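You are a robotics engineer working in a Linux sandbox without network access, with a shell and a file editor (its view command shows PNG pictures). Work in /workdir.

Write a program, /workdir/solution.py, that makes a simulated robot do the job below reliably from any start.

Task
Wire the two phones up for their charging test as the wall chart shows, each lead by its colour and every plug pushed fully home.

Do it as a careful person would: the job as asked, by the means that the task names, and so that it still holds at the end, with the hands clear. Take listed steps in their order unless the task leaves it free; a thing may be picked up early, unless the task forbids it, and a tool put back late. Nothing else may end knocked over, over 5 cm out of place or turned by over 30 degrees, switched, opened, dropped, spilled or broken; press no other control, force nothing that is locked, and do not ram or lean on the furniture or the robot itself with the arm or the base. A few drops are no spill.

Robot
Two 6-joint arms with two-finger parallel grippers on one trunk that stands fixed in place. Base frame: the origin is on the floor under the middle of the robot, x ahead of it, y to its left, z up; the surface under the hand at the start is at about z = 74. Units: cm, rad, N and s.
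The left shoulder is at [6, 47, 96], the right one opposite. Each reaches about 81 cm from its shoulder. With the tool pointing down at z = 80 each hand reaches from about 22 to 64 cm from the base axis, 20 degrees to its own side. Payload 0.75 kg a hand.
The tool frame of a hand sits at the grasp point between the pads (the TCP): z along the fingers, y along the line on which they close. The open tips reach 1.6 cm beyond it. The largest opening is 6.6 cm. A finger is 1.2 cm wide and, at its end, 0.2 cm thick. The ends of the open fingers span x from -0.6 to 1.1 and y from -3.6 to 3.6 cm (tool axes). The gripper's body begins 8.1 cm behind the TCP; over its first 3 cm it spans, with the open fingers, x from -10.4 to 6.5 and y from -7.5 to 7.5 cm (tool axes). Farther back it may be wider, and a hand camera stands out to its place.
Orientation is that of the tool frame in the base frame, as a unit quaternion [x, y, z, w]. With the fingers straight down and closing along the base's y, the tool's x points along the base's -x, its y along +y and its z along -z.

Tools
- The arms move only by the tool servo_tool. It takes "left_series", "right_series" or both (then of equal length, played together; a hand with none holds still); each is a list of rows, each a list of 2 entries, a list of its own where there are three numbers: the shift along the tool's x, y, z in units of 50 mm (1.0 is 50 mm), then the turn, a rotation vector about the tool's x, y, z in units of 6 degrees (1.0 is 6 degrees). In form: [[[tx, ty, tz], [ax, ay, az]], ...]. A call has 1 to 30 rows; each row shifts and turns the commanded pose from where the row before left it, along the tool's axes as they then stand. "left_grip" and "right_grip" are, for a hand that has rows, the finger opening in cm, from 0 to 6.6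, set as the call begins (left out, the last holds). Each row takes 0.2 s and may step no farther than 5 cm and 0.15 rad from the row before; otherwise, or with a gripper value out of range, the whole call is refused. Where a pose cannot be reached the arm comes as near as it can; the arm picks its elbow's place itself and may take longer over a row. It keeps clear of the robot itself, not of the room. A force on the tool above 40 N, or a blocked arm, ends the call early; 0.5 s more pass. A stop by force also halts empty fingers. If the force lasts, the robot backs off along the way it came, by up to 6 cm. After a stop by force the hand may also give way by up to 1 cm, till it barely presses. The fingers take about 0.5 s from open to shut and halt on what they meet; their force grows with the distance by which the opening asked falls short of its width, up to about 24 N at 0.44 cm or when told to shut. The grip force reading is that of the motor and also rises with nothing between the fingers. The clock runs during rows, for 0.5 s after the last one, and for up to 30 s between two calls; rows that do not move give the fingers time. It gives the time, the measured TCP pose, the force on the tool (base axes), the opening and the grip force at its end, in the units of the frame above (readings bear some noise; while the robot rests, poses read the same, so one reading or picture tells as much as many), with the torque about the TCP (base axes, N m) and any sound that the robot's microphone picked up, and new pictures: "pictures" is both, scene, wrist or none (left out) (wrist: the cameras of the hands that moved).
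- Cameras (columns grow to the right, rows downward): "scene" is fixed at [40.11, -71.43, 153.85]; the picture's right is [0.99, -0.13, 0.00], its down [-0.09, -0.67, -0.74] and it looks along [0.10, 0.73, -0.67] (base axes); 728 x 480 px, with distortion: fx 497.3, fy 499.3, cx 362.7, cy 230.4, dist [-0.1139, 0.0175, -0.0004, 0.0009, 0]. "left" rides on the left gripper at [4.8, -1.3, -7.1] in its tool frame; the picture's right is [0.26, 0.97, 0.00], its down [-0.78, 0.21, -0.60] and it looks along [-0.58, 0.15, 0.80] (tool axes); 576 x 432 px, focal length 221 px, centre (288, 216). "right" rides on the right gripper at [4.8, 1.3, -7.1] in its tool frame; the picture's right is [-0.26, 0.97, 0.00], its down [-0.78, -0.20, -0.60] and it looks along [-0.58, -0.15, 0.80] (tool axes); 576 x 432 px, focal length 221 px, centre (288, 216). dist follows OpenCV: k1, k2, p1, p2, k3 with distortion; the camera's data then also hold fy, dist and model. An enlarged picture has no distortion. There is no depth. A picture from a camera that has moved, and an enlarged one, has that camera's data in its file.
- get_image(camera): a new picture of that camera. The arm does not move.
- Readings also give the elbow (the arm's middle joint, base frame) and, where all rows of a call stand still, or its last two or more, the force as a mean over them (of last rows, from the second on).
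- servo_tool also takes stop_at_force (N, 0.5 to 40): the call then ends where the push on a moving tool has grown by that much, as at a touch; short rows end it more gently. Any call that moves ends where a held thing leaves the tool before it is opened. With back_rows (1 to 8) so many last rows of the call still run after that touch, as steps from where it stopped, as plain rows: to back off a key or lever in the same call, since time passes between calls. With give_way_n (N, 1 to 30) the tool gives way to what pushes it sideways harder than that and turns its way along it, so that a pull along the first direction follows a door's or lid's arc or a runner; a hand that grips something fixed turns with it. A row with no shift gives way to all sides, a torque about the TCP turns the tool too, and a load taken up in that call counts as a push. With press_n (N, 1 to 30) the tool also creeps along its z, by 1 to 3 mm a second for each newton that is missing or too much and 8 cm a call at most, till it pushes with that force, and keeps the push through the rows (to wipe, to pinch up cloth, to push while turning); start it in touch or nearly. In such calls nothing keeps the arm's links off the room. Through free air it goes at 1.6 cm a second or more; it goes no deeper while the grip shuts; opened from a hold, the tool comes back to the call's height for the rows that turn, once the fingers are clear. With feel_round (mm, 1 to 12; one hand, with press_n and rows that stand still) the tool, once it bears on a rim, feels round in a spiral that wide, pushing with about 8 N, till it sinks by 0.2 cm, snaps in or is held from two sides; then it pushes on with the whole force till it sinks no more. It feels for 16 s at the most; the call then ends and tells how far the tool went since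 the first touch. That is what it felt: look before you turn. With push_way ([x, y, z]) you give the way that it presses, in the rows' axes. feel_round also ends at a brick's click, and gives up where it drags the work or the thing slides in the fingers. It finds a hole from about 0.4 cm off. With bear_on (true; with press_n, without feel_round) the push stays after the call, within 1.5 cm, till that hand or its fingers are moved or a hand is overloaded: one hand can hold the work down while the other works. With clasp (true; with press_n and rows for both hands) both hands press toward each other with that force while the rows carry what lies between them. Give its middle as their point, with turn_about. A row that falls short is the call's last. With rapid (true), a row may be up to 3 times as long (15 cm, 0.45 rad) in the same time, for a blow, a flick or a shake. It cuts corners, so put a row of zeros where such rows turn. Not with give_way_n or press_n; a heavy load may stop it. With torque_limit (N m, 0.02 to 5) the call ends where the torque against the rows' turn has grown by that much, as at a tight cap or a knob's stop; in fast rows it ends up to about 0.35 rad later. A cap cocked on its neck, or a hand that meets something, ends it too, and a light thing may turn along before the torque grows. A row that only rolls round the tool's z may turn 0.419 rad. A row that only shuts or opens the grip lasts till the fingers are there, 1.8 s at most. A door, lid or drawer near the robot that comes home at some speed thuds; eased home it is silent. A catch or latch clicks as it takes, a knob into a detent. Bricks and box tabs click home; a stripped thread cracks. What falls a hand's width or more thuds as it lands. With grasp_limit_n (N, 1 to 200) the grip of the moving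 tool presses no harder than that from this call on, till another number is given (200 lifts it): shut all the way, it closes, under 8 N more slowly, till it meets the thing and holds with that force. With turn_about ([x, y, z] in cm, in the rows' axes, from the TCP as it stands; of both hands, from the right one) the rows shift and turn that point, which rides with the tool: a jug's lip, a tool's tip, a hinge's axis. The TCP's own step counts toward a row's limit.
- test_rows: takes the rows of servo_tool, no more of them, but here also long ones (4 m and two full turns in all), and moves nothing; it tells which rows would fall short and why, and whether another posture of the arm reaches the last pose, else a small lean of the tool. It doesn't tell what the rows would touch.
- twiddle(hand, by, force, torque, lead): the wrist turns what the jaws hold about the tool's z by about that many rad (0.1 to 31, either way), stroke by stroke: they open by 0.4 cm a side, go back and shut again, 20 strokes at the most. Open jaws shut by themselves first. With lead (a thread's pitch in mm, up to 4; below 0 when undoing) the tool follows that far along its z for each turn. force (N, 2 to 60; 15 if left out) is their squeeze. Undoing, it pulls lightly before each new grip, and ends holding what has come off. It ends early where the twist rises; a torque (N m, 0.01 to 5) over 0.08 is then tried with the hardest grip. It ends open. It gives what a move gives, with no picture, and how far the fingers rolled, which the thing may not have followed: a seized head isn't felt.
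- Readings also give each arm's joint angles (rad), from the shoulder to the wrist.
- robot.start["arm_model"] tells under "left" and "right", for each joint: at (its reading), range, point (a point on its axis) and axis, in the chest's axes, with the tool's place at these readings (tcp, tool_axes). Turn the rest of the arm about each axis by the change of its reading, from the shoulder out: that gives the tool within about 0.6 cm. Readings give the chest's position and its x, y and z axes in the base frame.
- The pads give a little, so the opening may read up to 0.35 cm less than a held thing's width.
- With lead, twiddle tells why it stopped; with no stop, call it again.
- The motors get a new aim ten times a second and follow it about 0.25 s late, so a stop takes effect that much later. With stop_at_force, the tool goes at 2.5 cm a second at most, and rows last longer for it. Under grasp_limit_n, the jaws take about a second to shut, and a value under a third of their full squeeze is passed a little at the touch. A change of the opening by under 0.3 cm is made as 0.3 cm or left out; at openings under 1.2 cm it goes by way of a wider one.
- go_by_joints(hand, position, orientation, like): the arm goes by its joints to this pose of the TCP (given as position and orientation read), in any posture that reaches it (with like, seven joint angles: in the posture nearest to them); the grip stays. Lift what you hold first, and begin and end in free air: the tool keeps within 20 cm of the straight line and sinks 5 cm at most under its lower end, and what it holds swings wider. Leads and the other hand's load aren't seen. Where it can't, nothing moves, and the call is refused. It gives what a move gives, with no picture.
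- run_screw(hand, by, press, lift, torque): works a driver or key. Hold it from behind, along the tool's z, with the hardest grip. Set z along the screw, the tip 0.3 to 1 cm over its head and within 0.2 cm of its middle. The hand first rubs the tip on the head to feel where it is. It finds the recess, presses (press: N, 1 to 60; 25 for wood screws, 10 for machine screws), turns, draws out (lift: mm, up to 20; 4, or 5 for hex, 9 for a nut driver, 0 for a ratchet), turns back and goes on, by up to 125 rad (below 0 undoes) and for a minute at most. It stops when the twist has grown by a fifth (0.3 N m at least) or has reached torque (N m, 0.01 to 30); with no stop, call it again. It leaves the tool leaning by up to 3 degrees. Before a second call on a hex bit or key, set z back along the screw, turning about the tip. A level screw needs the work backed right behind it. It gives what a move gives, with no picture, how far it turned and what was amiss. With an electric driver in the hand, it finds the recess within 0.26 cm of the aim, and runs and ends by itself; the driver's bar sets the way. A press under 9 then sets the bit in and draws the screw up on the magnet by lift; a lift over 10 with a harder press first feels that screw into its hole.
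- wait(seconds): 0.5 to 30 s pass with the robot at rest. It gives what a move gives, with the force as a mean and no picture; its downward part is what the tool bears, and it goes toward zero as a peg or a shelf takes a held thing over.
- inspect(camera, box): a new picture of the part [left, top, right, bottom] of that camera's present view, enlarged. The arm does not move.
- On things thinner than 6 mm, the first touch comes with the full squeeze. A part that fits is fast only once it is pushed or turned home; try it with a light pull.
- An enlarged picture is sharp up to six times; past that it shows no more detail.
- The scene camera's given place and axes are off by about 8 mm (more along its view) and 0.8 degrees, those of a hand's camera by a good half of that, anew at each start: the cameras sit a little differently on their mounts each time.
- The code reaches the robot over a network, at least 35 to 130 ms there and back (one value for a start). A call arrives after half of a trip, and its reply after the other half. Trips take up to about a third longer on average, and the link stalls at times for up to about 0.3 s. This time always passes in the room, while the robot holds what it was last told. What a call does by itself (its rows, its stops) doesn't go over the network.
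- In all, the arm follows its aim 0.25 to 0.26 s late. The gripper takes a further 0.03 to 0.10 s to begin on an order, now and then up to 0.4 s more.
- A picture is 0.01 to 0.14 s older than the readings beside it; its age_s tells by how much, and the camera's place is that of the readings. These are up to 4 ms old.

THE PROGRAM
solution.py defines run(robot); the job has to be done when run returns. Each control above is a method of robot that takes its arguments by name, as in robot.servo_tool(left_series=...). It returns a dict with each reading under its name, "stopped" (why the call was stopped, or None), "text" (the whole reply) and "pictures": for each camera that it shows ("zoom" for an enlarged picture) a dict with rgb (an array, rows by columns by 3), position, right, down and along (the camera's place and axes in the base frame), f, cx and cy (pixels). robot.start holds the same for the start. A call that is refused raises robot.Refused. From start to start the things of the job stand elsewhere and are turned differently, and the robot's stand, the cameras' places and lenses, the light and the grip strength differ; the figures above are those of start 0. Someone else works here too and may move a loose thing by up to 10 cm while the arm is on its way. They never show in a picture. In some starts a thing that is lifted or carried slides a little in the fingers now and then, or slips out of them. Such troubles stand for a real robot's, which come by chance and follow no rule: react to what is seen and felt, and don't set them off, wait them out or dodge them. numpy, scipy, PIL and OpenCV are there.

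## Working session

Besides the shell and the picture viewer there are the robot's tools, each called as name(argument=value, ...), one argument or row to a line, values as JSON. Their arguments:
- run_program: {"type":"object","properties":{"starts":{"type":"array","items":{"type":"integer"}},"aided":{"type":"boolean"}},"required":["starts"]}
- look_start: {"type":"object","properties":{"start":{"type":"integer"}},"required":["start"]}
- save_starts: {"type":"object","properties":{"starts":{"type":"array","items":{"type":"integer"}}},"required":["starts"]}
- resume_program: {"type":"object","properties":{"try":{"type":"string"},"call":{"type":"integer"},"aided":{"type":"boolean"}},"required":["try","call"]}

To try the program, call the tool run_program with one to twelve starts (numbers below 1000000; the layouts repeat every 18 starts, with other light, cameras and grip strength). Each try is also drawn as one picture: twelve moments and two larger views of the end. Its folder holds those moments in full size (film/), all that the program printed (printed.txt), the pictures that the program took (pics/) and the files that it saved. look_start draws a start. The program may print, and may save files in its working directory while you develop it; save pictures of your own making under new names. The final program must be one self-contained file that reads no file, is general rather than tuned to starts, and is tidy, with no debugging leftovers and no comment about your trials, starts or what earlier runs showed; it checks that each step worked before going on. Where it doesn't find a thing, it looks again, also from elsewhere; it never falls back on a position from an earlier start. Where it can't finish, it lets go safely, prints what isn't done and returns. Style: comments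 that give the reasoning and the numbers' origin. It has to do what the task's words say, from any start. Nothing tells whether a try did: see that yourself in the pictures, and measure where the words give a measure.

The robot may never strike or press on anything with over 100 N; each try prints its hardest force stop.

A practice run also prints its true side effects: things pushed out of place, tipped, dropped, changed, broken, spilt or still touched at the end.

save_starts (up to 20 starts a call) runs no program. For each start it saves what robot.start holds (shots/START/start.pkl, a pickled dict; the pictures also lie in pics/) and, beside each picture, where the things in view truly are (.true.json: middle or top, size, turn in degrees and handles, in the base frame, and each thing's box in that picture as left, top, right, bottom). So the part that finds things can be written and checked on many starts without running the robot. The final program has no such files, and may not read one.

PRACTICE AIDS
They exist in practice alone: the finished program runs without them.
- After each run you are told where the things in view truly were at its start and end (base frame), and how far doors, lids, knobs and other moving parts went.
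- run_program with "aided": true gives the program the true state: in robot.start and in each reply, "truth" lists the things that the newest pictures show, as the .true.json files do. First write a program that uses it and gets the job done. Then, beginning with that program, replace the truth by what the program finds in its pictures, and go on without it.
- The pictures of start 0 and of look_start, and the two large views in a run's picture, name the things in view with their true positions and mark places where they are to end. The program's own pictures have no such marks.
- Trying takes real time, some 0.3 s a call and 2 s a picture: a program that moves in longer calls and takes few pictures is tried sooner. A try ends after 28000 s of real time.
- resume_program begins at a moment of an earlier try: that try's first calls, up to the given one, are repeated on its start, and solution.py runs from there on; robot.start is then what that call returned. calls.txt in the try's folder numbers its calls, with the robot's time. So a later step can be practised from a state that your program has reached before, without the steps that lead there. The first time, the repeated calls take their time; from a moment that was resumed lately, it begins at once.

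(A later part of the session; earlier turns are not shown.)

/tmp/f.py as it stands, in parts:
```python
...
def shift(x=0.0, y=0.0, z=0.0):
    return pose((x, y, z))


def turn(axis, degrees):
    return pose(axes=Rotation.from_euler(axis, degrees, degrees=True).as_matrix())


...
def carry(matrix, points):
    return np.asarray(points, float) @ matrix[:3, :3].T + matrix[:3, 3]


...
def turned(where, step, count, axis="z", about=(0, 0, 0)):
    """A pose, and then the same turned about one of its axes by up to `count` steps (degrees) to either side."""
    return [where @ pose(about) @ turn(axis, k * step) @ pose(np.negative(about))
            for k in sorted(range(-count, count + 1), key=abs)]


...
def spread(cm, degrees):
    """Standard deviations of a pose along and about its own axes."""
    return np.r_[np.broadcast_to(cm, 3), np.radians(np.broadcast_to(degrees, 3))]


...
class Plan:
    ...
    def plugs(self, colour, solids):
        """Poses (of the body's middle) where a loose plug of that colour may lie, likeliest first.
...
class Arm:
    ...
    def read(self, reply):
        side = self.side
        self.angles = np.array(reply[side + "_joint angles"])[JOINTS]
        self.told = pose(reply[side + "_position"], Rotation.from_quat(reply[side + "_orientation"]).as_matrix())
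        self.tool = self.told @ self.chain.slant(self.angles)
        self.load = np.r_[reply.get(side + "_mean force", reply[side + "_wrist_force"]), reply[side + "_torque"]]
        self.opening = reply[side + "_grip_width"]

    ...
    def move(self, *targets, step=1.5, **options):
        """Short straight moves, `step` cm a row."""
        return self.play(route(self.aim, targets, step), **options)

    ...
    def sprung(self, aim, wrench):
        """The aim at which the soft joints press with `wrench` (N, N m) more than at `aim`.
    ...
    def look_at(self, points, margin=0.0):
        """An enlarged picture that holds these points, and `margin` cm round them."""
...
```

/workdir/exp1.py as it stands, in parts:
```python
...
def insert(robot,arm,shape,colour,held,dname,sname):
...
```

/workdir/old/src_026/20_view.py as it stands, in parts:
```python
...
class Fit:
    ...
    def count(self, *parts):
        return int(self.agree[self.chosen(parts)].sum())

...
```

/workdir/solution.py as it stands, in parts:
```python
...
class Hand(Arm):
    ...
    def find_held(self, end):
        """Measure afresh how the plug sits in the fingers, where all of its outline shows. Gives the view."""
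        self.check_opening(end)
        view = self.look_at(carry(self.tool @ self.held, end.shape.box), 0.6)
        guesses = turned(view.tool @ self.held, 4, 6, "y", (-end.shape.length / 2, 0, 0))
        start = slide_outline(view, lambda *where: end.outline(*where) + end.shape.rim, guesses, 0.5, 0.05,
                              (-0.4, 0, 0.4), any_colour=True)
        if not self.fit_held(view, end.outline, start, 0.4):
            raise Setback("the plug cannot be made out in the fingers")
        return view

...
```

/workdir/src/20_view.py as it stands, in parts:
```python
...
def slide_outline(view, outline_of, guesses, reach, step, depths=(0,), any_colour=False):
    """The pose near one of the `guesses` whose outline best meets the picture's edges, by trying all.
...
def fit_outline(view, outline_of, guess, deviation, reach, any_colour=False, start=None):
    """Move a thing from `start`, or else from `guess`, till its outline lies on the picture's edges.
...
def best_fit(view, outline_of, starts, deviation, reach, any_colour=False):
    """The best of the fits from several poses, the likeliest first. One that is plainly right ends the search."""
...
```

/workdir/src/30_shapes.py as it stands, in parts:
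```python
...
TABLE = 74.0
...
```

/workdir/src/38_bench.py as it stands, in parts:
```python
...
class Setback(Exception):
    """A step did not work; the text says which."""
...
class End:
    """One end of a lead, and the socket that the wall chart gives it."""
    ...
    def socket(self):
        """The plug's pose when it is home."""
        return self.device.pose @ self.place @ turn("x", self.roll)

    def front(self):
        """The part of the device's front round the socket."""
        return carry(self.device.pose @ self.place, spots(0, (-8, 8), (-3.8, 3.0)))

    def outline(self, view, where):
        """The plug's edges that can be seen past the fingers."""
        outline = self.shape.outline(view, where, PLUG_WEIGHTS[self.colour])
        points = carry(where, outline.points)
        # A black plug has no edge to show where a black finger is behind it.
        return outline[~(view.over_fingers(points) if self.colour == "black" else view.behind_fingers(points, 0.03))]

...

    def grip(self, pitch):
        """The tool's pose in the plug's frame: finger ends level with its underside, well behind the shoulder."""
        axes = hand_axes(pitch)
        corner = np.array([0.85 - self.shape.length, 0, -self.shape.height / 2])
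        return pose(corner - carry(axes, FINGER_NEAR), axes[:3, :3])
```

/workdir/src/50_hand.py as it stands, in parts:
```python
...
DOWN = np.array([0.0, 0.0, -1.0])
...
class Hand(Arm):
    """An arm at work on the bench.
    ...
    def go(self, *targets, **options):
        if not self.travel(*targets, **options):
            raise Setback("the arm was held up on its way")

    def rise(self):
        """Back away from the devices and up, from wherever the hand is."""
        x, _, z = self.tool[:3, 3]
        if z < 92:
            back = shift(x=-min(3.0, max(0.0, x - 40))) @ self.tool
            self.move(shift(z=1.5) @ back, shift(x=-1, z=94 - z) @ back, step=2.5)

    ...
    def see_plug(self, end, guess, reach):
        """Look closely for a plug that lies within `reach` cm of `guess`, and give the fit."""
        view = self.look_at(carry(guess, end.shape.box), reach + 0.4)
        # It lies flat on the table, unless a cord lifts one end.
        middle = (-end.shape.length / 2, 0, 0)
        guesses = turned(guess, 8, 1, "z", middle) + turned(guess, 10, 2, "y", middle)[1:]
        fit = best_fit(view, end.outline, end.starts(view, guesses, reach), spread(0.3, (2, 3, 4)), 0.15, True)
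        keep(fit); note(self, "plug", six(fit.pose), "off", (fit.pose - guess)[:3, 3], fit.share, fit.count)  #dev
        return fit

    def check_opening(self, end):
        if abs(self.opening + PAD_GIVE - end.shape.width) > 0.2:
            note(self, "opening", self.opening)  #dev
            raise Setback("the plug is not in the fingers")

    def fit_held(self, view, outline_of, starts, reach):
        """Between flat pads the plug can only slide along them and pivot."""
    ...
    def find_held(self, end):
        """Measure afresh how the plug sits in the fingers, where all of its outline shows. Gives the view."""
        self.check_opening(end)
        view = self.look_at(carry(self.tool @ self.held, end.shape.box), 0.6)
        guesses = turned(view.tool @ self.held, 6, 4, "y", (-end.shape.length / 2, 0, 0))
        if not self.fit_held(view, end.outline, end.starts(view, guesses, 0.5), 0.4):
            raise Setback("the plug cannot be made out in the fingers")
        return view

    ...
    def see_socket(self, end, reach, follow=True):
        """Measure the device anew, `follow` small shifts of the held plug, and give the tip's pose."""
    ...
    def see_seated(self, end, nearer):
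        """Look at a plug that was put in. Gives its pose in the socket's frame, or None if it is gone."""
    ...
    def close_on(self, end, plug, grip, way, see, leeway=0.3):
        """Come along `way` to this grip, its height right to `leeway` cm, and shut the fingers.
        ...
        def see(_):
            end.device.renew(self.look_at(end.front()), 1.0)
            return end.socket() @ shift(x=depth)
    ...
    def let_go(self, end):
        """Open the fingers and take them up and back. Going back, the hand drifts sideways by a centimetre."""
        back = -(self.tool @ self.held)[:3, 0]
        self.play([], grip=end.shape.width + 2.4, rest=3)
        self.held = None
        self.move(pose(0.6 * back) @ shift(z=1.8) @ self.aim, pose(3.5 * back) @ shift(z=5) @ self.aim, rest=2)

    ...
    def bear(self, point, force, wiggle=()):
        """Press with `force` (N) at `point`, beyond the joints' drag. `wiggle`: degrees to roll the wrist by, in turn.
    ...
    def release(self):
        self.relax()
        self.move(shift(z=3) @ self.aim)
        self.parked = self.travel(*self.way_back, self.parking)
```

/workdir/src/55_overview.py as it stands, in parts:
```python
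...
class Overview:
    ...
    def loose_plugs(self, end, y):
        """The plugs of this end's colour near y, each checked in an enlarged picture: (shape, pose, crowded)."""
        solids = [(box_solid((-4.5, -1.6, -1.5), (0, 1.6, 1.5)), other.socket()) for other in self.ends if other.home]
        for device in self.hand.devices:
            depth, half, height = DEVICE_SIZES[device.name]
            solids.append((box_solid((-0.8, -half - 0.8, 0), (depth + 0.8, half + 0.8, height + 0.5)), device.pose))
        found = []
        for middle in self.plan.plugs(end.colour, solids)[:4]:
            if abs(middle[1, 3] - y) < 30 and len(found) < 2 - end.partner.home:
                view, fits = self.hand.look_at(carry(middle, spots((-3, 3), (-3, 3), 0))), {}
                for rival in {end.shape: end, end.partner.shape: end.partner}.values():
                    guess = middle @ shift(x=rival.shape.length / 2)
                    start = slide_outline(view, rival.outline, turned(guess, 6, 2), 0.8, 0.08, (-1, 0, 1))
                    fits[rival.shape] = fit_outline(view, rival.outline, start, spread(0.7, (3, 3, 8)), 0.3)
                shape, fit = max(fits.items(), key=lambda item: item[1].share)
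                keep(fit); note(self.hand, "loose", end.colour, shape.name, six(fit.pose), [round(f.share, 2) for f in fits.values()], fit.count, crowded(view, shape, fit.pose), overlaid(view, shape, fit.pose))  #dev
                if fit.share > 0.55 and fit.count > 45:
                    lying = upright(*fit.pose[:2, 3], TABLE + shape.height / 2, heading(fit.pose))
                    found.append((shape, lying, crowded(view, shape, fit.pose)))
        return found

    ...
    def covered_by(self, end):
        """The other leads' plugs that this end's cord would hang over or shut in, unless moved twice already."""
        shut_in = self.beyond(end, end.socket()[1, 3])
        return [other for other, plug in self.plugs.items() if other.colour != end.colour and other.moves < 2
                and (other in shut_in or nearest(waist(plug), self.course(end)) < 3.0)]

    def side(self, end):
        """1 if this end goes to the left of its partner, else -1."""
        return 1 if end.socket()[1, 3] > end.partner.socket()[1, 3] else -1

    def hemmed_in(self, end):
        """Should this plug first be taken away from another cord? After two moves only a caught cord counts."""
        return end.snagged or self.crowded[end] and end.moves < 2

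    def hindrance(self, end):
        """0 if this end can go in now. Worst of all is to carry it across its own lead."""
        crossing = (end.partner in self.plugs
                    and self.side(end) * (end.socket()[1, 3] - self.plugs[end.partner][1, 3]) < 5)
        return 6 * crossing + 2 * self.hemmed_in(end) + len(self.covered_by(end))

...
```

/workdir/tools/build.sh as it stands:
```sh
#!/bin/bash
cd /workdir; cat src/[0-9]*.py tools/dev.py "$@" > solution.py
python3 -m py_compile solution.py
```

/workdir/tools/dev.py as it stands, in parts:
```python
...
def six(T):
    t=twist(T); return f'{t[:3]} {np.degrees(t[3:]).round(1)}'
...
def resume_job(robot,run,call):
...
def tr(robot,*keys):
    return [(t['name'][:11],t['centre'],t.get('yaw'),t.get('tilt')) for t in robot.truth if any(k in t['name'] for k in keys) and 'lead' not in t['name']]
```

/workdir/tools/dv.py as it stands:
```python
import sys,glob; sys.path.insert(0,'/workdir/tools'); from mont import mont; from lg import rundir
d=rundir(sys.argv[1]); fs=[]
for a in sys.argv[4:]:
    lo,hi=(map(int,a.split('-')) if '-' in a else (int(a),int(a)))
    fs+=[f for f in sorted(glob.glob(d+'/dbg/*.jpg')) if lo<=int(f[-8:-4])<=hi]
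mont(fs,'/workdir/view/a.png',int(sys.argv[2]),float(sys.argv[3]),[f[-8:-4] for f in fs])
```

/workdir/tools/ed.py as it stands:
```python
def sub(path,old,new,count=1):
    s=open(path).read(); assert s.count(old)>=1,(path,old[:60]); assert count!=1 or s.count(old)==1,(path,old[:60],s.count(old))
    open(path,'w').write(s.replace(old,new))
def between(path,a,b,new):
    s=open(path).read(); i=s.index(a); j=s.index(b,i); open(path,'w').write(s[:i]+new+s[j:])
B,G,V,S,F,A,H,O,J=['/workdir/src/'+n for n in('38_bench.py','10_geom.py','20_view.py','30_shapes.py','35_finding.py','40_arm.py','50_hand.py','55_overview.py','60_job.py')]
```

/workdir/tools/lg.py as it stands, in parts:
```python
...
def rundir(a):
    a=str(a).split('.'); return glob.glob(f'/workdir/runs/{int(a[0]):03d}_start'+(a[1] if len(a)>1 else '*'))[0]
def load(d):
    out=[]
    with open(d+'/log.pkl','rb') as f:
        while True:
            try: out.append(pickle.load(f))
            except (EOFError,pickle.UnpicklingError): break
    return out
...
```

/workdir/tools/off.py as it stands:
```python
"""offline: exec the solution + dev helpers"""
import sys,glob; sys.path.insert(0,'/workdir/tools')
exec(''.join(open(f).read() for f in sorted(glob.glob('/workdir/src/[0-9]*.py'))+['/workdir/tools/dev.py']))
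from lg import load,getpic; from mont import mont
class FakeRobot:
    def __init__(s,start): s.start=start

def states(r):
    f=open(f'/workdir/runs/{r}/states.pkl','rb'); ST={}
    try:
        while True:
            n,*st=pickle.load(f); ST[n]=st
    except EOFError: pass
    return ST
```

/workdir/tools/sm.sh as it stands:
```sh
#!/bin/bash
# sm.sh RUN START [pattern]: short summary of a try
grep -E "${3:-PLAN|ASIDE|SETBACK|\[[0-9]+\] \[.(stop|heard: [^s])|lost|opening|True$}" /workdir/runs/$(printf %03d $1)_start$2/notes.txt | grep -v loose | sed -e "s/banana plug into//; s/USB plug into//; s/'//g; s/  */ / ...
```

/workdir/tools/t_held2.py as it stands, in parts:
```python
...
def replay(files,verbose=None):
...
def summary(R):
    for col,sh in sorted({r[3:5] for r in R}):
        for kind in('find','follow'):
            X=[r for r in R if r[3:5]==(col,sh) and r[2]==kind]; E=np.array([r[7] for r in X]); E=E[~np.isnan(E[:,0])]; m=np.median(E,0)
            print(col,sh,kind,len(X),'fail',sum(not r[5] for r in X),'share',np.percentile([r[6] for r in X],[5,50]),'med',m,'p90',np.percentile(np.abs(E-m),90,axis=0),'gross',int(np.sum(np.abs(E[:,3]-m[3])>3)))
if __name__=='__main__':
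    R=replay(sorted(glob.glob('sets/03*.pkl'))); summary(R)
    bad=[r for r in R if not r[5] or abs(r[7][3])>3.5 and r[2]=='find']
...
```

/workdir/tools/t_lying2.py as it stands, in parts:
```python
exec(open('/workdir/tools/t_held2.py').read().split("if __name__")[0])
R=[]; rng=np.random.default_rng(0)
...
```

```bash
cd /workdir && cat > /tmp/v1.py <<'E'
import sys
exec(open('/workdir/tools/t_held2.py').read().split("if __name__")[0])
V=sys.argv[1]
def starts(self, view, guesses, reach):
    yield guesses[0]
    rimmed=lambda *where: self.outline(*where) + self.shape.rim
    if V=='a':
        for choice in (guesses[:1],guesses):
            for o in (self.outline,rimmed):
                yield slide_outline(view,o,choice,reach,reach/10,(-0.4,0,0.4),True)
    if V=='b':
        for choice in (guesses[:1],guesses):
            for o in (self.outline,rimmed):
                for ac in (True,False):
                    yield slide_outline(view,o,choice,reach,reach/10,(-0.4,0,0.4),ac)
End.starts=starts
def find_held(self, end):
    self.check_opening(end)
    view = self.look_at()
    guesses = turned(view.tool @ self.held, 4, 6, "y", (-end.shape.length / 2, 0, 0) if sys.argv[2]=='m' else (0,0,0))
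    if not self.fit_held(view, end.outline, end.starts(view, guesses, 0.5), 0.4):
        raise Setback("the plug cannot be made out in the fingers")
    return view
Hand.find_held=find_held
R=replay(sorted(glob.glob('sets/03*.pkl'))); summary([r for r in R if r[3]=='black' or r[4]=='smal'])
bad=[r for r in R if not r[5] or abs(r[7][3])>3.5 and r[2]=='find']
for r in bad[:25]: print(*r[:6],round(r[6],2),r[7])
E
(python3 /tmp/v1.py a m > /tmp/o1 2>&1; python3 /tmp/v1.py a o > /tmp/o2 2>&1) & python3 /tmp/v1.py b m > /tmp/o3 2>&1; wait; for f in /tmp/o1 /tmp/o2 /tmp/o3; do echo $f; cat $f; done
```

```text
/tmp/o1
black bana find 39 fail 0 share [0.85 0.97] med [-0.2   0.09  0.09 -0.56  0.36] p90 [0.22 0.23 0.12 0.96 0.73] gross 1
black bana follow 145 fail 0 share [0.89 1.  ] med [-0.13  0.06  0.08 -0.46  0.27] p90 [0.23 0.11 0.13 1.58 0.84] gross 0
blue smal find 18 fail 0 share [0.89 0.93] med [ 0.13 -0.06  0.11 -1.22  1.45] p90 [0.15 0.14 0.13 0.61 0.7 ] gross 0
blue smal follow 58 fail 0 share [0.97 1.  ] med [ 0.12  0.02  0.13 -1.74  1.47] p90 [0.1  0.13 0.19 1.14 0.74] gross 0
white smal find 17 fail 0 share [0.77 0.89] med [ 0.16  0.01  0.12 -1.02  1.22] p90 [0.21 0.19 0.13 0.51 0.64] gross 0
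white smal follow 50 fail 0 share [0.97 1.  ] med [ 0.05 -0.01  0.15 -1.6   1.22] p90 [0.09 0.13 0.21 1.05 0.91] gross 0
030_start6 552 find black bana True 0.96 [-0.29  0.53 -0.1   3.98  5.61]
/tmp/o2
black bana find 39 fail 0 share [0.85 0.97] med [-0.2   0.09  0.09 -0.56  0.36] p90 [0.22 0.23 0.12 0.96 0.73] gross 1
black bana follow 145 fail 0 share [0.89 1.  ] med [-0.13  0.06  0.08 -0.46  0.27] p90 [0.23 0.11 0.13 1.58 0.84] gross 0
blue smal find 18 fail 0 share [0.89 0.93] med [ 0.13 -0.06  0.11 -1.22  1.45] p90 [0.15 0.14 0.13 0.61 0.7 ] gross 0
blue smal follow 58 fail 0 share [0.97 1.  ] med [ 0.12  0.02  0.13 -1.74  1.47] p90 [0.1  0.13 0.19 1.14 0.74] gross 0
white smal find 17 fail 0 share [0.77 0.89] med [ 0.16  0.01  0.12 -1.02  1.22] p90 [0.21 0.19 0.13 0.51 0.64] gross 0
white smal follow 50 fail 0 share [0.97 1.  ] med [ 0.05 -0.01  0.15 -1.6   1.22] p90 [0.09 0.13 0.21 1.05 0.91] gross 0
030_start6 552 find black bana True 0.96 [-0.29  0.53 -0.1   3.98  5.61]
/tmp/o3
black bana find 39 fail 0 share [0.85 0.97] med [-0.17  0.09  0.08 -0.58  0.36] p90 [0.2  0.23 0.14 1.03 0.76] gross 2
black bana follow 145 fail 0 share [0.89 1.  ] med [-0.1   0.06  0.07 -0.44  0.28] p90 [0.23 0.12 0.13 1.88 0.96] gross 2
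blue smal find 18 fail 0 share [0.89 0.93] med [ 0.13 -0.06  0.11 -1.22  1.45] p90 [0.15 0.14 0.13 0.61 0.7 ] gross 0
blue smal follow 58 fail 0 share [0.97 1.  ] med [ 0.12  0.02  0.13 -1.74  1.47] p90 [0.1  0.13 0.19 1.14 0.74] gross 0
white smal find 17 fail 0 share [0.77 0.89] med [ 0.16  0.01  0.12 -1.02  1.22] p90 [0.21 0.19 0.13 0.51 0.64] gross 0
white smal follow 50 fail 0 share [0.97 1.  ] med [ 0.05 -0.01  0.15 -1.6   1.22] p90 [0.09 0.13 0.21 1.05 0.91] gross 0
030_start6 552 find black bana True 0.96 [-0.29  0.53 -0.1   3.98  5.61]
```

```bash
cd /workdir && python3 - <<'E'
exec(open('tools/ed.py').read())
between(B,'    def starts(self, view, guesses, reach):','    def grip(self, pitch):','''    def starts(self, view, guesses, reach):
        """Poses to fit the plug from: the likeliest guess, and where sliding the guesses by up to `reach` cm leads."""
        yield guesses[0]
        for choice in (guesses[:1], guesses):
            for outline_of in (self.outline, lambda *where: self.outline(*where) + self.shape.rim):
                # A glossy top can be lighter or darker than what is behind it, so edges of any kind count.
                yield slide_outline(view, outline_of, choice, reach, reach / 12, (-0.4, 0, 0.4), any_colour=True)

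''')
sub(H,'guesses = turned(view.tool @ self.held, 6, 4, "y", (-end.shape.length / 2, 0, 0))','guesses = turned(view.tool @ self.held, 4, 6, "y", (-end.shape.length / 2, 0, 0))')
E
(python3 tools/t_held2.py > /tmp/o1 2>&1) & python3 tools/t_lying2.py > /tmp/o2 2>&1; wait; cat /tmp/o1 /tmp/o2
```

```text
black bana find 39 fail 0 share [0.86 0.97] med [-0.2   0.09  0.11 -0.58  0.36] p90 [0.23 0.21 0.13 1.03 0.77] gross 2
black bana follow 145 fail 0 share [0.86 1.  ] med [-0.13  0.06  0.08 -0.45  0.28] p90 [0.23 0.12 0.13 1.83 0.98] gross 2
blue smal find 18 fail 0 share [0.89 0.93] med [ 0.13 -0.06  0.11 -1.22  1.45] p90 [0.15 0.14 0.13 0.61 0.7 ] gross 0
blue smal follow 58 fail 0 share [0.97 1.  ] med [ 0.12  0.02  0.13 -1.74  1.47] p90 [0.1  0.13 0.19 1.14 0.74] gross 0
blue wide find 16 fail 0 share [0.92 0.96] med [ 0.06 -0.11  0.19 -1.06  0.47] p90 [0.15 0.16 0.09 0.52 0.97] gross 0
blue wide follow 54 fail 0 share [0.96 1.  ] med [ 0.15 -0.04  0.18 -1.34  0.64] p90 [0.14 0.14 0.08 0.88 1.24] gross 0
red bana find 32 fail 0 share [0.96 1.  ] med [-0.04  0.02  0.1  -0.25  0.57] p90 [0.21 0.16 0.09 0.59 0.82] gross 0
red bana follow 118 fail 0 share [0.94 1.  ] med [-0.06  0.03  0.09 -0.18  0.38] p90 [0.19 0.13 0.09 0.84 0.71] gross 0
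white smal find 17 fail 0 share [0.77 0.89] med [ 0.16  0.01  0.12 -1.02  1.22] p90 [0.21 0.19 0.13 0.51 0.64] gross 0
white smal follow 50 fail 0 share [0.97 1.  ] med [ 0.05 -0.01  0.15 -1.6   1.22] p90 [0.09 0.13 0.21 1.05 0.91] gross 0
white wide find 17 fail 0 share [0.85 0.93] med [ 0.03 -0.05  0.17 -0.8   0.66] p90 [0.18 0.2  0.09 0.84 0.79] gross 0
white wide follow 56 fail 0 share [0.96 1.  ] med [ 0.08 -0.02  0.17 -1.24  0.72] p90 [0.12 0.15 0.08 0.81 0.89] gross 0
030_start6 275 find black bana True 0.93 [-0.25  0.18 -0.24  4.12  1.42]
black bana 1 28 share [0.77 0.86] med [ 0.05  0.12 -0.08 -0.82  0.59] p90 [0.39 0.25 0.21 1.59 2.37]
black bana 0 60 share [0.61 0.89] med [-0.07  0.06  0.1  -0.12  0.4 ] p90 [0.31 0.29 0.2  2.48 1.6 ]
blue smal 1 12 share [0.98 1.  ] med [ 0.3  -0.15 -0.01 -1.89  0.66] p90 [0.2  0.15 0.12 0.78 0.53]
blue smal 0 29 share [0.93 0.98] med [ 0.1  -0.06  0.08 -1.46  0.72] p90 [0.31 0.18 0.09 0.85 0.6 ]
blue wide 1 11 share [0.95 0.99] med [ 0.12 -0.11  0.05 -1.97  0.62] p90 [0.18 0.29 0.12 0.99 0.63]
blue wide 0 23 share [0.94 0.98] med [ 0.07 -0.12  0.13 -1.13  0.79] p90 [0.14 0.15 0.08 1.04 0.86]
red bana 1 18 share [0.95 0.99] med [ 0.06 -0.02  0.09 -0.28  0.85] p90 [0.17 0.15 0.12 0.66 0.66]
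red bana 0 41 share [0.96 1.  ] med [-0.01 -0.06  0.19  0.03  0.78] p90 [0.21 0.13 0.1  0.46 0.77]
white smal 1 14 share [0.95 0.99] med [ 0.3  -0.03  0.17 -0.79  0.64] p90 [0.21 0.14 0.1  0.64 0.45]
white smal 0 29 share [0.89 0.97] med [ 0.32  0.01  0.15 -0.96  0.79] p90 [0.23 0.13 0.13 0.68 0.55]
white wide 1 15 share [0.9 1. ] med [-0.02 -0.14  0.09 -0.94  0.99] p90 [0.27 0.31 0.2  3.11 0.92]
white wide 0 35 share [0.82 0.98] med [-0.   -0.17  0.11 -0.92  1.07] p90 [0.26 0.26 0.17 1.76 1.02]
start19 530 True white wide 0.98 [-0.02  0.01  0.49  8.06  2.45] [0.09 0.33 0.67]
start19 532 False white wide 0.92 [-0.04  0.01  0.39  4.87  2.08] [ 0.   -0.01  0.01]
start2 165 False black bana 0.69 [ 0.03  0.07 -0.14 -3.05  1.02] [0.05 0.02 0.16]
start2 285 False black bana 0.68 [ 0.3  -0.17 -0.22 -1.11 -0.93] [-0.16 -0.04 -0.19]
start2 287 False black bana 0.69 [-0.13 -0.33 -0.43  5.31 -1.57] [ 0.07  0.05 -0.41]
start2 354 False black bana 0.63 [ 0.29  0.24  0.11  0.23 -3.77] [-0.05  0.13  0.03]
start2 381 True black bana 0.82 [ 0.54  0.34 -0.24 -2.9  -4.46] [-0.28  0.35 -0.15]
start2 383 False black bana 0.61 [ 0.37  0.25  0.03 -1.29 -4.16] [0.13 0.   0.26]
start2 557 False black bana 0.57 [ 0.26  0.24  0.14  0.98 -3.68] [-0.01  0.08  0.09]
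start3 292 False black bana 0.97 [-0.61  0.05  0.09  0.22  0.61] [-0.31 -0.03  0.37]
start3 442 False black bana 0.6 [ 0.13  0.05 -0.45  1.76  1.95] [ 0.16 -0.11 -0.04]
start3 460 False black bana 0.65 [ 0.08 -0.   -0.18 -4.65  0.76] [0.01 0.01 0.11]
start4 409 True white wide 0.72 [ 0.5  -0.06 -0.15 -5.61  1.46] [0.5  0.77 0.14]
start4 411 False white wide 0.7 [ 0.45 -0.07 -0.1  -6.45  0.67] [-0.02 -0.06  0.08]
start4 413 False white wide 0.58 [ 0.56 -0.06 -0.02 -4.67  1.11] [0.09 0.08 0.02]
start6 545 False black bana 0.61 [ 0.06  0.15  0.13 -1.63 -0.23] [0.13 0.07 0.01]
start6 547 False black bana 0.66 [ 0.1   0.22  0.1  -2.83 -0.17] [0.   0.09 0.01]
start6 574 False black bana 0.62 [ 0.07  0.27  0.13  2.35 -2.6 ] [-0.02  0.11 -0.05]
start9 437 False black bana 0.26 [ 0.08 -0.77  0.08 20.62 51.01] [ 0.21 -0.39 -0.3 ]
start9 467 False black bana 0.66 [ 0.17 -0.23 -0.09 -2.12  1.37] [ 0.11 -0.07  0.05]
```

```bash
cd /workdir && python3 - <<'E'
exec(open('tools/ed.py').read())
between(H,'''        grip = shift(z=0.48 * high) @ end.grip(pitch)''','    def grasp_at_socket','''        def see(last):
            # Between the fingers too little of a black plug may show. The last sight of it then stands.
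            close = self.see_plug(end, last, 0.6)
            return close.pose if close.share > 0.7 and close.count > 25 else last
        grip = shift(z=0.48 * high) @ end.grip(pitch)
        hover = self.hover(plug @ grip)
        self.rise()
        self.go(shift(z=8) @ hover, hover, rest=2, grip=end.shape.width + 1.8)
        fit = self.see_plug(end, plug, 2.0)
        if fit.share < 0.55 or fit.count < 25:
            raise Setback("the plug is not where it was")
        return self.close_on(end, fit.pose, grip, DOWN, see, 0.1 if high else 0.3)

''')
E
python3 tools/dv.py 30.9 3 0.8 435 437 451 453; bash tools/sm.sh 30 2 'PLAN|ASIDE|SETBACK|MISS|stop|pop|lost|opening|loose black' ; grep "loose black" runs/030_start2/notes.txt | head -20
```

```text
52 R PLAN blue wide meter OUT B 0.77 right 52 0 0.77
100 R PLAN white wide meter OUT A 0.74 right 52 0 0.74
161 L PLAN black supply MINUS 0.95 left 52 0 0.95
167 L SETBACK black supply MINUS the plug is not where it was
192 L PLAN black supply MINUS 0.95 left 52 0 0.95
246 L ASIDE black meter MINUS [48.07 1.75 74.55] [ 0. 0. -5.] [47. 8. 74.55] [ 0. 0. -0.6] 64 False
279 L ASIDE black meter MINUS [45.62 6.67 74.55] [ -0. -0. -178.3] [44. 10. 74.55] [ 0. 0. -0.6] 88 False
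306 L PLAN red supply PLUS 0.75 left 46 -15 0.76
349 L PLAN black meter MINUS 0.0 None 0 0 0.86
349 L ASIDE black meter MINUS [40.85 11.61 74.55] [ 0. 0. 141.5] [41. -2. 74.55] [ 0. 0. -0.6] 76 False
354 L SETBACK black meter MINUS the plug is not where it was
377 L PLAN black meter MINUS 0.0 None 0 0 0.86
377 L ASIDE black meter MINUS [40.87 11.57 74.55] [ 0. 0. 141.3] [41. -2. 74.55] [ 0. 0. -0.6] 76 False
383 L SETBACK black meter MINUS the plug is not where it was
406 R ASIDE white small holder white phone [ 41.73 -38.48 74.41] [ 0. 0. -54.1] [ 41. -42. 74.41] [ 0. 0. -8.5] 64 False
426 R PLAN blue small holder blue phone 0.81 right 46 0 0.81
465 R PLAN white small holder white phone 0.98 right 58 0 0.97
506 L PLAN red meter PLUS 0.62 left 58 -30 0.71
552 L PLAN black meter MINUS 0.0 None 0 0 0.86
552 L ASIDE black meter MINUS [40.83 11.59 74.55] [ 0. 0. 141.5] [39. 8. 74.55] [ 0. 0. -0.7] 76 False
557 L SETBACK black meter MINUS the plug is not where it was
568 L PLAN black meter MINUS 0.0 None 0 0 0.86
568 L SETBACK black meter MINUS the socket cannot be reached with the plug
577 L PLAN black meter MINUS 0.0 None 0 0 0.86
577 L SETBACK black meter MINUS the socket cannot be reached with the plug
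586 L PLAN black meter MINUS 0.0 None 0 0 0.85
586 L SETBACK black meter MINUS the socket cannot be reached with the plug
46 R loose black banana [45.67  3.98 73.93] [ -0.3  -1.6 -14.6] [0.98] 97 False False
95 R loose black banana [45.66  3.97 73.94] [ -0.1  -1.7 -14.6] [0.98] 97 False False
146 R loose black banana [45.66  3.98 73.95] [ -0.1  -1.6 -14.5] [0.97] 96 False False
154 L loose black banana [45.63  3.17 74.01] [ -3.6   1.  -13.7] [0.97] 97 False False
155 L loose black banana [47.48 11.16 74.15] [  4.9  -0.1 -13. ] [0.97] 98 False False
177 L loose black banana [42.84  3.89 74.34] [  0.1   0.2 166.6] [0.81] 76 False False
178 L loose black banana [47.51 11.14 74.15] [  4.9  -0.1 -13. ] [0.96] 97 False False
188 R loose black banana [45.68  3.98 73.94] [ -0.3  -1.5 -14.6] [0.98] 97 False False
232 L loose black banana [48.07  1.75 73.97] [-6.8 -0.4 -5. ] [0.94] 93 False False
242 R loose black banana [48.14  2.77 73.71] [ 0.3 -0.  -4.6] [0.96] 97 False False
264 L loose black banana [45.62  6.67 74.27] [   0.2    0.8 -178.3] [0.79] 75 False False
275 R loose black banana [48.68  7.77 73.69] [-1.1  0.1  1.6] [0.95] 94 False False
299 L loose black banana [40.78 11.53 74.68] [ -2.  -10.2 141.9] [0.97] 93 False False
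344 L loose black banana [40.85 11.61 74.51] [ -2.4  -9.8 141.1] [0.95] 91 False False
365 L loose black banana [40.87 11.57 74.56] [ -2.   -9.3 141.1] [0.96] 92 False False
394 L loose black banana [40.84 11.61 74.59] [ -2.   -9.5 141.1] [0.96] 92 False False
505 L loose black banana [40.83 11.61 74.62] [ -2.   -9.2 141. ] [0.97] 93 False False
552 L loose black banana [40.83 11.59 74.62] [ -2.3  -9.9 141.2] [0.97] 93 False False
568 L loose black banana [40.82 11.59 74.58] [ -1.9  -9.3 141.1] [0.96] 92 False False
577 L loose black banana [40.82 11.61 74.63] [ -2.   -9.6 141.1] [0.96] 92 False False
```

View /workdir/view/a.png

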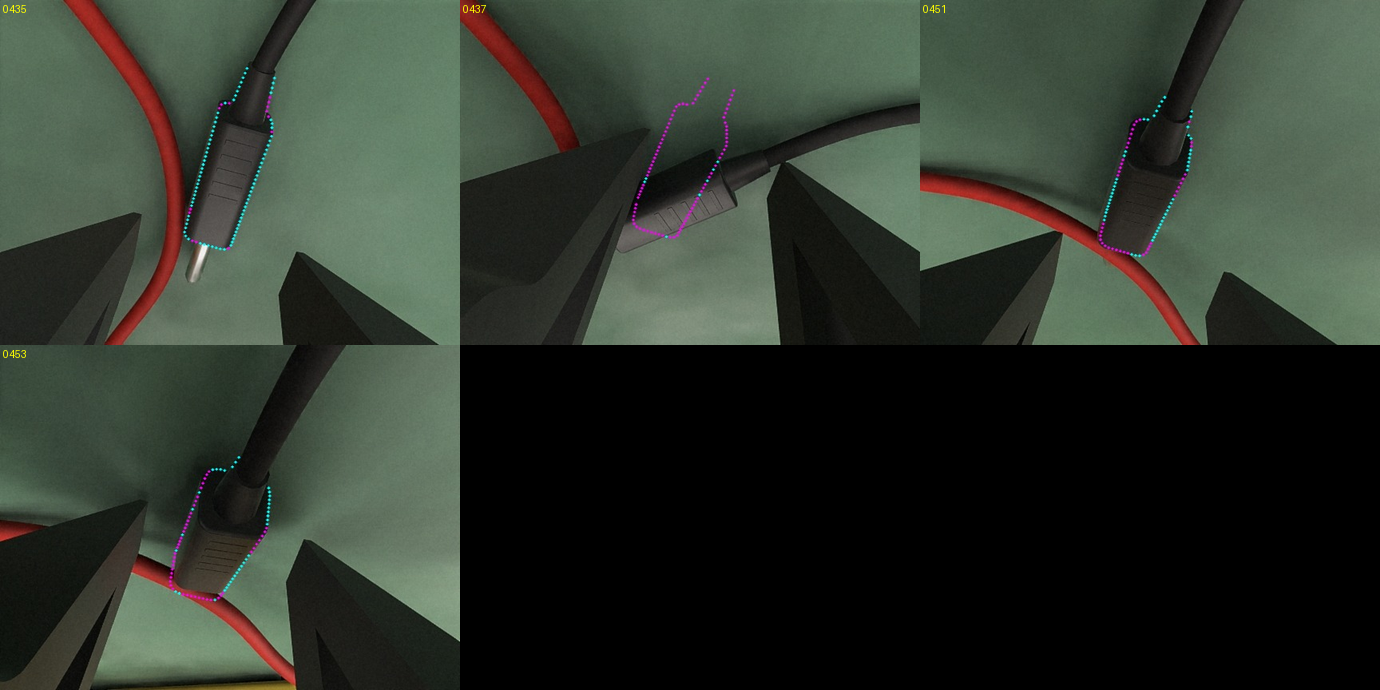

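```bash
cd /workdir && python3 - <<'E'
exec(open('tools/ed.py').read())
sub(H,'''            # Between the fingers too little of a black plug may show. The last sight of it then stands.
            close = self.see_plug(end, last, 0.6)
            return close.pose if close.share > 0.7 and close.count > 25 else last
''','''            # A black plug shows poorly between the fingers. The last sight of it then stands.
            close = self.see_plug(end, last, 0.6)
            return close.pose if close.share > 0.7 else last
''')
sub(H,'''        fit = self.see_plug(end, plug, 2.0)
        if fit.share < 0.55 or fit.count < 25:
            raise Setback("the plug is not where it was")
        return self.close_on(end, fit.pose, grip, DOWN, see, 0.1 if high else 0.3)
''','''        return self.close_on(end, self.see_plug(end, plug, 2.0).pose, grip, DOWN, see, 0.1 if high else 0.3)
''')
sub(H,'''fit.share, fit.count)  #dev
        return fit

    def check_opening''','''fit.share, fit.count)  #dev
        if fit.share < 0.5 or fit.count < 20:
            raise Setback("the plug is not where it was")
        return fit

    def check_opening''')
sub(H,'''            self.move(shift(z=1.5) @ back, shift(x=-1, z=94 - z) @ back, step=2.5)''',
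'''            # On the table the fingers would rake up cords.
            clear = shift(z=1.0 if z < TABLE + 3 else 0.0)
            self.move(clear @ self.tool, shift(z=1.5) @ clear @ back, shift(x=-1, z=94 - z) @ back, step=2.5)''')
sub(O,'''                    guess = middle @ shift(x=rival.shape.length / 2)
                    start = slide_outline(view, rival.outline, turned(guess, 6, 2), 0.8, 0.08, (-1, 0, 1))
                    fits[rival.shape] = fit_outline(view, rival.outline, start, spread(0.7, (3, 3, 8)), 0.3)
''','''                    # From afar a plug's nose can be taken for its tail.
                    guesses = [middle @ turn("z", degrees) @ shift(x=rival.shape.length / 2) for degrees in (0, 180)]
                    starts = (slide_outline(view, rival.outline, turned(guess, 6, 2), 0.8, 0.08, (-1, 0, 1))
                              for guess in guesses)
                    fits[rival.shape] = best_fit(view, rival.outline, starts, spread(0.7, (3, 3, 8)), 0.3)
''')
E
grep -n "" runs/030_start19/notes.txt | sed -n '/^[0-9]*:46[5-9]/,/^[0-9]*:50[0-9]/p' | grep -v "tip\|push" | cut -c1-170 | head -50; python3 tools/lg.py 30.19 3 0.75 472 476 482 484 2>&1 | tail -3
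```

```text
288:472 R loose white wide USB [ 44.36 -13.21  74.62] [0.  0.8 5.8] [0.33, 1.0] 102 False False
289:473 R loose white small USB [ 45.14 -17.03  74.53] [-0.3  0.8 14.1] [1.0, 0.27] 102 False False
290:473 R OPTIONS [('white', 'meter', 0), ('white', 'holder', 6)]
291:473 R PLAN white wide USB plug into meter OUT A 0.0 None 0 0 0.93
292:473 R ASIDE white wide USB plug into meter OUT A [ 44.36 -13.21  74.48] [0.  0.  5.8] [39.    2.   74.48] [ 0.   0.  -3.5] 64 False
293:475 R plug [ 44.3  -13.04  74.77] [ 0.2 -0.7  6. ] off [-0.06  0.17  0.29] 1.0 96
294:477 R plug [ 44.32 -12.99  74.79] [ 0.3 -0.7  6.1] off [0.02 0.04 0.01] 0.98 92
295:477 R take [ 0.35 -0.11  2.65] [ 0.35 -0.12  2.66] [ 0.2 -0.3 -0.2] [-0.16 -0.69  1.81]
296:479 R plug [ 44.39 -12.97  74.7 ] [ 0.3 -1.   6.2] off [ 0.07  0.02 -0.08] 0.98 86
297:479 R take [-0.25 -0.28  0.09] [-0.25 -0.29  0.07] [-0.4  0.4 -0.3] [-6.71 -7.03  9.51]
298:   [483] ['heard: pop']
299:490 R loose white small USB [ 44.94 -17.26  74.59] [  0.4   0.3 -21.3] [1.0, 0.4] 100 False False
300:491 R loose white wide USB [39.19  2.04 74.87] [ 1.1 -3.4  6.1] [0.31, 1.0] 102 True False
301:491 R OPTIONS [('white', 'meter', 2), ('white', 'holder', 0)]
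302:491 R PLAN white small USB plug into holder white phone 0.98 right 58 0 0.97
303:493 R plug [ 44.98 -17.09  74.69] [ -0.   -0.7 -20.9] off [0.05 0.17 0.29] 1.0 93
304:495 R plug [ 45.   -17.08  74.67] [  0.1  -0.8 -20.9] off [ 0.02  0.01 -0.02] 0.94 85
305:495 R take [ 0.21 -0.14  2.48] [ 0.21 -0.14  2.47] [-0.3  0.2 -0.2] [-2.09 -2.91  2.15]
306:497 R plug [ 45.06 -17.09  74.66] [ -0.   -1.2 -20.6] off [ 0.06 -0.01 -0.02] 1.0 83
307:497 R take [ 0.02 -0.06  0.11] [ 0.02 -0.07  0.11] [ 0.1  0.2 -0.5] [-3.15 -3.8   4.93]
```

```bash
cd /workdir && cat tools/lg.py | head -40; python3 - <<'E'
import sys; sys.path.insert(0,'tools')
from lg import *
L=load(rundir('30.19'))
print([(n,name) for n,name,kw,d in L if 468<=n<=492])
for n,name,kw,d in L:
    if n in (471,489):
        for t in d['truth']:
            if 'blue' in t['name'] or 'white' in t['name']: print(n,t)
E
python3 tools/lg.py 30.19 2 1.2 471 489
```

```text
import pickle, glob, numpy as np, json
from PIL import Image
def rundir(a):
    a=str(a).split('.'); return glob.glob(f'/workdir/runs/{int(a[0]):03d}_start'+(a[1] if len(a)>1 else '*'))[0]
def load(d):
    out=[]
    with open(d+'/log.pkl','rb') as f:
        while True:
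            try: out.append(pickle.load(f))
            except (EOFError,pickle.UnpicklingError): break
    return out
def pic(d,n,cam=None):
    f=glob.glob(f'{d}/pics/{n:03d}_{cam or "*"}.png')[0]
    c=json.load(open(f[:-4]+'.json'))
    c={k:(np.array(v) if isinstance(v,list) else v) for k,v in c.items()}
    c['rgb']=np.array(Image.open(f).convert('RGB'))
    return c
import cv2
def getpic(L,n,cam=None):
    P=L[n][3]['pictures']; c=dict(P[cam] if cam else list(P.values())[0])
    c['rgb']=cv2.imdecode(c['rgb'],1); return c
if __name__=='__main__':
    import sys; from mont import mont
    L=load(rundir(sys.argv[1])); ims=[];lab=[]
    for a in sys.argv[4:]:
        lo,hi=(map(int,a.split('-')) if '-' in a else (int(a),int(a)))
        for n in range(lo,min(hi+1,len(L))):
            for c in L[n][3]['pictures']: ims.append(getpic(L,n,c)['rgb']); lab.append(f'{n} {c}')
    mont(ims,'view/a.png',int(sys.argv[2]),float(sys.argv[3]),lab)
[(468, 'servo_tool'), (469, 'servo_tool'), (470, 'servo_tool'), (471, 'get_image'), (472, 'inspect'), (473, 'inspect'), (474, 'servo_tool'), (475, 'inspect'), (476, 'servo_tool'), (477, 'inspect'), (478, 'servo_tool'), (479, 'inspect'), (480, 'servo_tool'), (481, 'servo_tool'), (482, 'servo_tool'), (483, 'servo_tool'), (484, 'servo_tool'), (485, 'servo_tool'), (486, 'servo_tool'), (487, 'servo_tool'), (488, 'servo_tool'), (489, 'get_image'), (490, 'inspect'), (491, 'inspect'), (492, 'servo_tool')]
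471 {'name': 'blue lead', 'centre': [42.6, -14.7, 76.3], 'corners': [[38.7, -9.4, 75.4], [40.0, -20.6, 75.3], [52.0, -25.4, 78.1], [48.7, -2.1, 78.0]], 'top_z': 78.1}
471 {'name': 'blue wide usb plug', 'centre': [50.9, -2.2, 78.0], 'size': [1.7, 1.0, 4.5], 'yaw': -93.0, 'tilt': 90, 'foot_top_z': [77.5, 78.5]}
471 {'name': 'blue small usb plug', 'centre': [53.9, -25.3, 78.1], 'size': [1.3, 0.8, 4.0], 'yaw': -86.0, 'tilt': 88, 'foot_top_z': [77.6, 78.6]}
471 {'name': 'white lead', 'centre': [32.2, -17.5, 74.2], 'corners': [[24.8, -16.5, 74.2], [26.0, -21.4, 74.2], [42.0, -17.8, 74.4], [40.8, -13.5, 74.5]], 'top_z': 74.5}
471 {'name': 'white wide usb plug', 'centre': [43.0, -13.3, 74.5], 'size': [1.7, 1.0, 4.5], 'yaw': -84.0, 'tilt': 90, 'foot_top_z': [74.0, 75.0]}
471 {'name': 'white small usb plug', 'centre': [43.8, -17.4, 74.4], 'size': [1.3, 0.8, 4.0], 'yaw': -76.0, 'tilt': 90, 'foot_top_z': [74.0, 74.8]}
489 {'name': 'blue lead', 'centre': [38.6, -2.4, 75.0], 'corners': [[31.8, -1.7, 74.7], [43.9, -11.5, 74.4], [48.7, -2.0, 77.9], [35.4, 3.7, 74.3]], 'top_z': 77.9}
489 {'name': 'blue wide usb plug', 'centre': [50.9, -2.1, 78.0], 'size': [1.7, 1.0, 4.5], 'yaw': -94.0, 'tilt': 91, 'foot_top_z': [77.4, 78.5]}
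489 {'name': 'blue small usb plug', 'centre': [45.6, -12.3, 74.4], 'size': [1.3, 0.8, 4.0], 'yaw': -117.0, 'tilt': 90, 'foot_top_z': [74.0, 74.8]}
489 {'name': 'white lead', 'centre': [30.2, -7.8, 74.2], 'corners': [[23.5, -5.4, 74.2], [25.8, -11.8, 74.2], [41.9, -16.1, 74.4], [35.7, 1.7, 74.5]], 'top_z': 74.5}
489 {'name': 'white wide usb plug', 'centre': [37.8, 1.9, 74.7], 'size': [1.7, 1.0, 4.5], 'yaw': -84.0, 'tilt': 94, 'foot_top_z': [73.9, 75.4]}
489 {'name': 'white small usb plug', 'centre': [43.6, -16.8, 74.4], 'size': [1.3, 0.8, 4.0], 'yaw': -111.0, 'tilt': 90, 'foot_top_z': [74.0, 74.8]}
```

View /workdir/view/a.png

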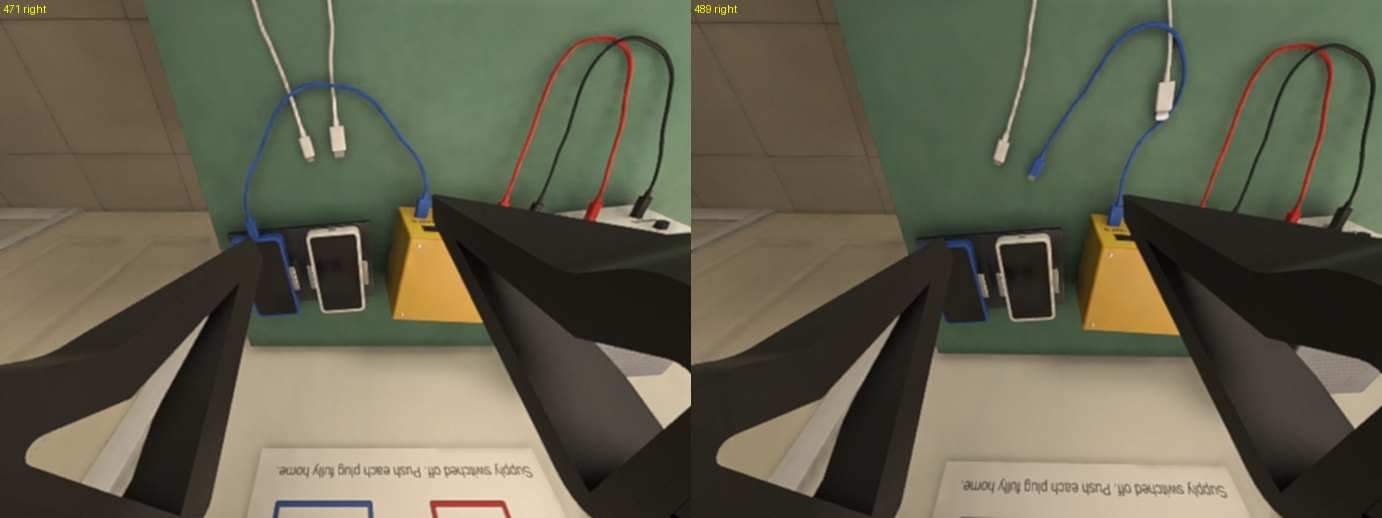

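```bash
cd /workdir && python3 - <<'E'
exec(open('tools/ed.py').read())
sub(O,'''    def side(self, end):''','''    def shuts_in(self, end):
        """Would this end close its bow round a loose plug whose socket is outside it, or leave no other choice?

        Carried out of the bow, that plug would drag it along and pull one of its ends out.
        """
        return any(end.spans(plug) and not end.spans(other.socket())
                   and (end.partner.home or other.partner.home and other.spans(end.socket()))
                   for other, plug in self.plugs.items() if other.colour != end.colour)

    def side(self, end):''')
sub(O,"return 6 * crossing + 2 * self.hemmed_in(end) + len(self.covered_by(end))","return 6 * crossing + 3.5 * self.shuts_in(end) + 2 * self.hemmed_in(end) + len(self.covered_by(end))")
sub(B,'''    def front(self):''','''    def spans(self, where):
        """Is this pose, from left to right, between the lead's two sockets?"""
        return (where - self.socket())[1, 3] * (where - self.partner.socket())[1, 3] < 0

    def front(self):''')
E
cat > tools/exp14.py <<'E'
def run(robot):
    robot,job=resume_job(robot,'030_start13',167)
    end=job.ends[0]; hand=job.hands[0]
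    def m(tag):
        tip=hand.see_socket(end,0.4); print(tag,six(tip),hand.load[:3],(hand.load-hand.drag)[:3],[t[1] for t in tr(robot,'red banana','meter')])
        return tip
    tip=m('snap')
    axes=end.socket()[:3,:3]
    for f in (13,15):
        hand.bear(carry(end.socket(),tip[:3,3]),f*axes[:,0]+2*DOWN); tip=m(f'bear{f}')
    for k in range(3):
        if np.linalg.norm(hand.load[:3])>5:
            hand.move(hand.sprung(hand.aim,hand.load),rest=2); m('relax')
    hand.twin.release(); m('released')
    hand.let_go(end)
    print(six(hand.see_seated(end,0)) if setattr(end,'pitch',58) is None else 0,[t[1] for t in tr(robot,'red banana','meter')])
E
bash tools/build.sh tools/exp14.py
```

```text
(no output)
```

resume_program(
  try="030_start13",
  call=167,
  aided=true,
)

```text
start 13: the program ran to its end; ended at 260 s after 19 calls; force stops 0; side effects: none; picture: runs/031_start13/film.png
truly, at the start (base frame, cm): red lead middle [31.0, -2.3, 74.3]; red banana plug middle [42.2, 3.4, 74.5], turned -82.0 degrees; red banana plug middle [43.2, -4.4, 74.5], turned -80.0 degrees; black lead middle [31.0, 24.7, 74.3]; black banana plug middle [42.8, 28.7, 74.5], turned -90.0 degrees; black banana plug middle [42.8, 20.7, 74.5], turned -90.0 degrees; blue lead middle [27.5, -11.9, 74.3]; blue wide usb plug middle [38.3, -3.9, 74.5], turned -62.0 degrees; blue small usb plug middle [38.0, -12.1, 74.4], turned -68.0 degrees; white lead middle [30.3, -25.1, 74.2]; white wide usb plug middle [42.4, -25.8, 74.5], turned -113.0 degrees; white small usb plug middle [39.3, -33.2, 74.4], turned -113.0 degrees; charge meter middle [58.0, 0.5, 78.8], turned -90.0 degrees; bench supply middle [65.9, 19.6, 81.5], turned -86.0 degrees
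truly, at the end (base frame, cm): red lead middle [41.6, 11.3, 76.1]; red banana plug middle [55.6, 15.8, 78.0], turned -86.0 degrees; red banana plug middle [50.0, 3.5, 78.0], turned -90.0 degrees; black lead middle [31.0, 24.7, 74.3]; black banana plug middle [42.8, 28.7, 74.5], turned -90.0 degrees; black banana plug middle [42.8, 20.7, 74.5], turned -90.0 degrees; blue lead middle [30.9, -6.2, 74.2]; blue wide usb plug middle [44.0, -7.9, 74.5], turned -109.0 degrees; blue small usb plug middle [38.9, -12.5, 74.4], turned -97.0 degrees; white lead middle [30.3, -25.1, 74.2]; white wide usb plug middle [42.4, -25.8, 74.5], turned -113.0 degrees; white small usb plug middle [39.3, -33.2, 74.4], turned -113.0 degrees; charge meter middle [58.0, 0.5, 78.8], turned -90.0 degrees; bench supply middle [65.9, 19.6, 81.5], turned -86.0 degrees; phone holder middle [56.7, -23.3, 76.3], turned -91.0 degrees
snap [ 1.51 -0.05  0.05] [-1.1 -0.7 -0.1] [-12.14   2.7   -0.18] [-7.97 -2.86 -1.62] [[55.6, 15.8, 78.0], [49.8, 3.5, 78.0], [58.0, 0.5, 78.8]]
bear13 [ 1.64 -0.02  0.03] [-1.  -0.8 -0.1] [-12.44   2.36  -0.25] [-8.27 -3.2  -1.69] [[55.6, 15.8, 78.0], [50.0, 3.5, 78.0], [58.0, 0.5, 78.8]]
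bear15 [ 1.66 -0.03  0.03] [-1.1 -0.9 -0.3] [-15.95   1.53   2.84] [-11.78  -4.03   1.4 ] [[55.6, 15.8, 78.0], [50.0, 3.5, 78.0], [58.0, 0.5, 78.8]]
relax [ 1.66 -0.03  0.02] [-1.  -0.9 -0.1] [-3.25  2.88  3.28] [ 0.92 -2.68  1.84] [[55.6, 15.8, 78.0], [50.0, 3.5, 78.0], [58.0, 0.5, 78.8]]
relax [ 1.64 -0.02  0.  ] [-1.  -0.9 -0.1] [ 0.12 -0.56 -0.11] [ 4.29 -6.12 -1.55] [[55.6, 15.8, 78.0], [50.0, 3.5, 78.0], [58.0, 0.5, 78.8]]
released [ 1.64 -0.01  0.  ] [-0.9 -0.8  0.1] [ 0.4 -0.6  1. ] [ 4.57 -6.16 -0.44] [[55.6, 15.8, 78.0], [50.0, 3.5, 78.0], [58.0, 0.5, 78.8]]
[0.02 0.   0.01] [-1.2 -0.6  0.1] [[55.6, 15.8, 78.0], [50.0, 3.5, 78.0], [58.0, 0.5, 78.8]]
```

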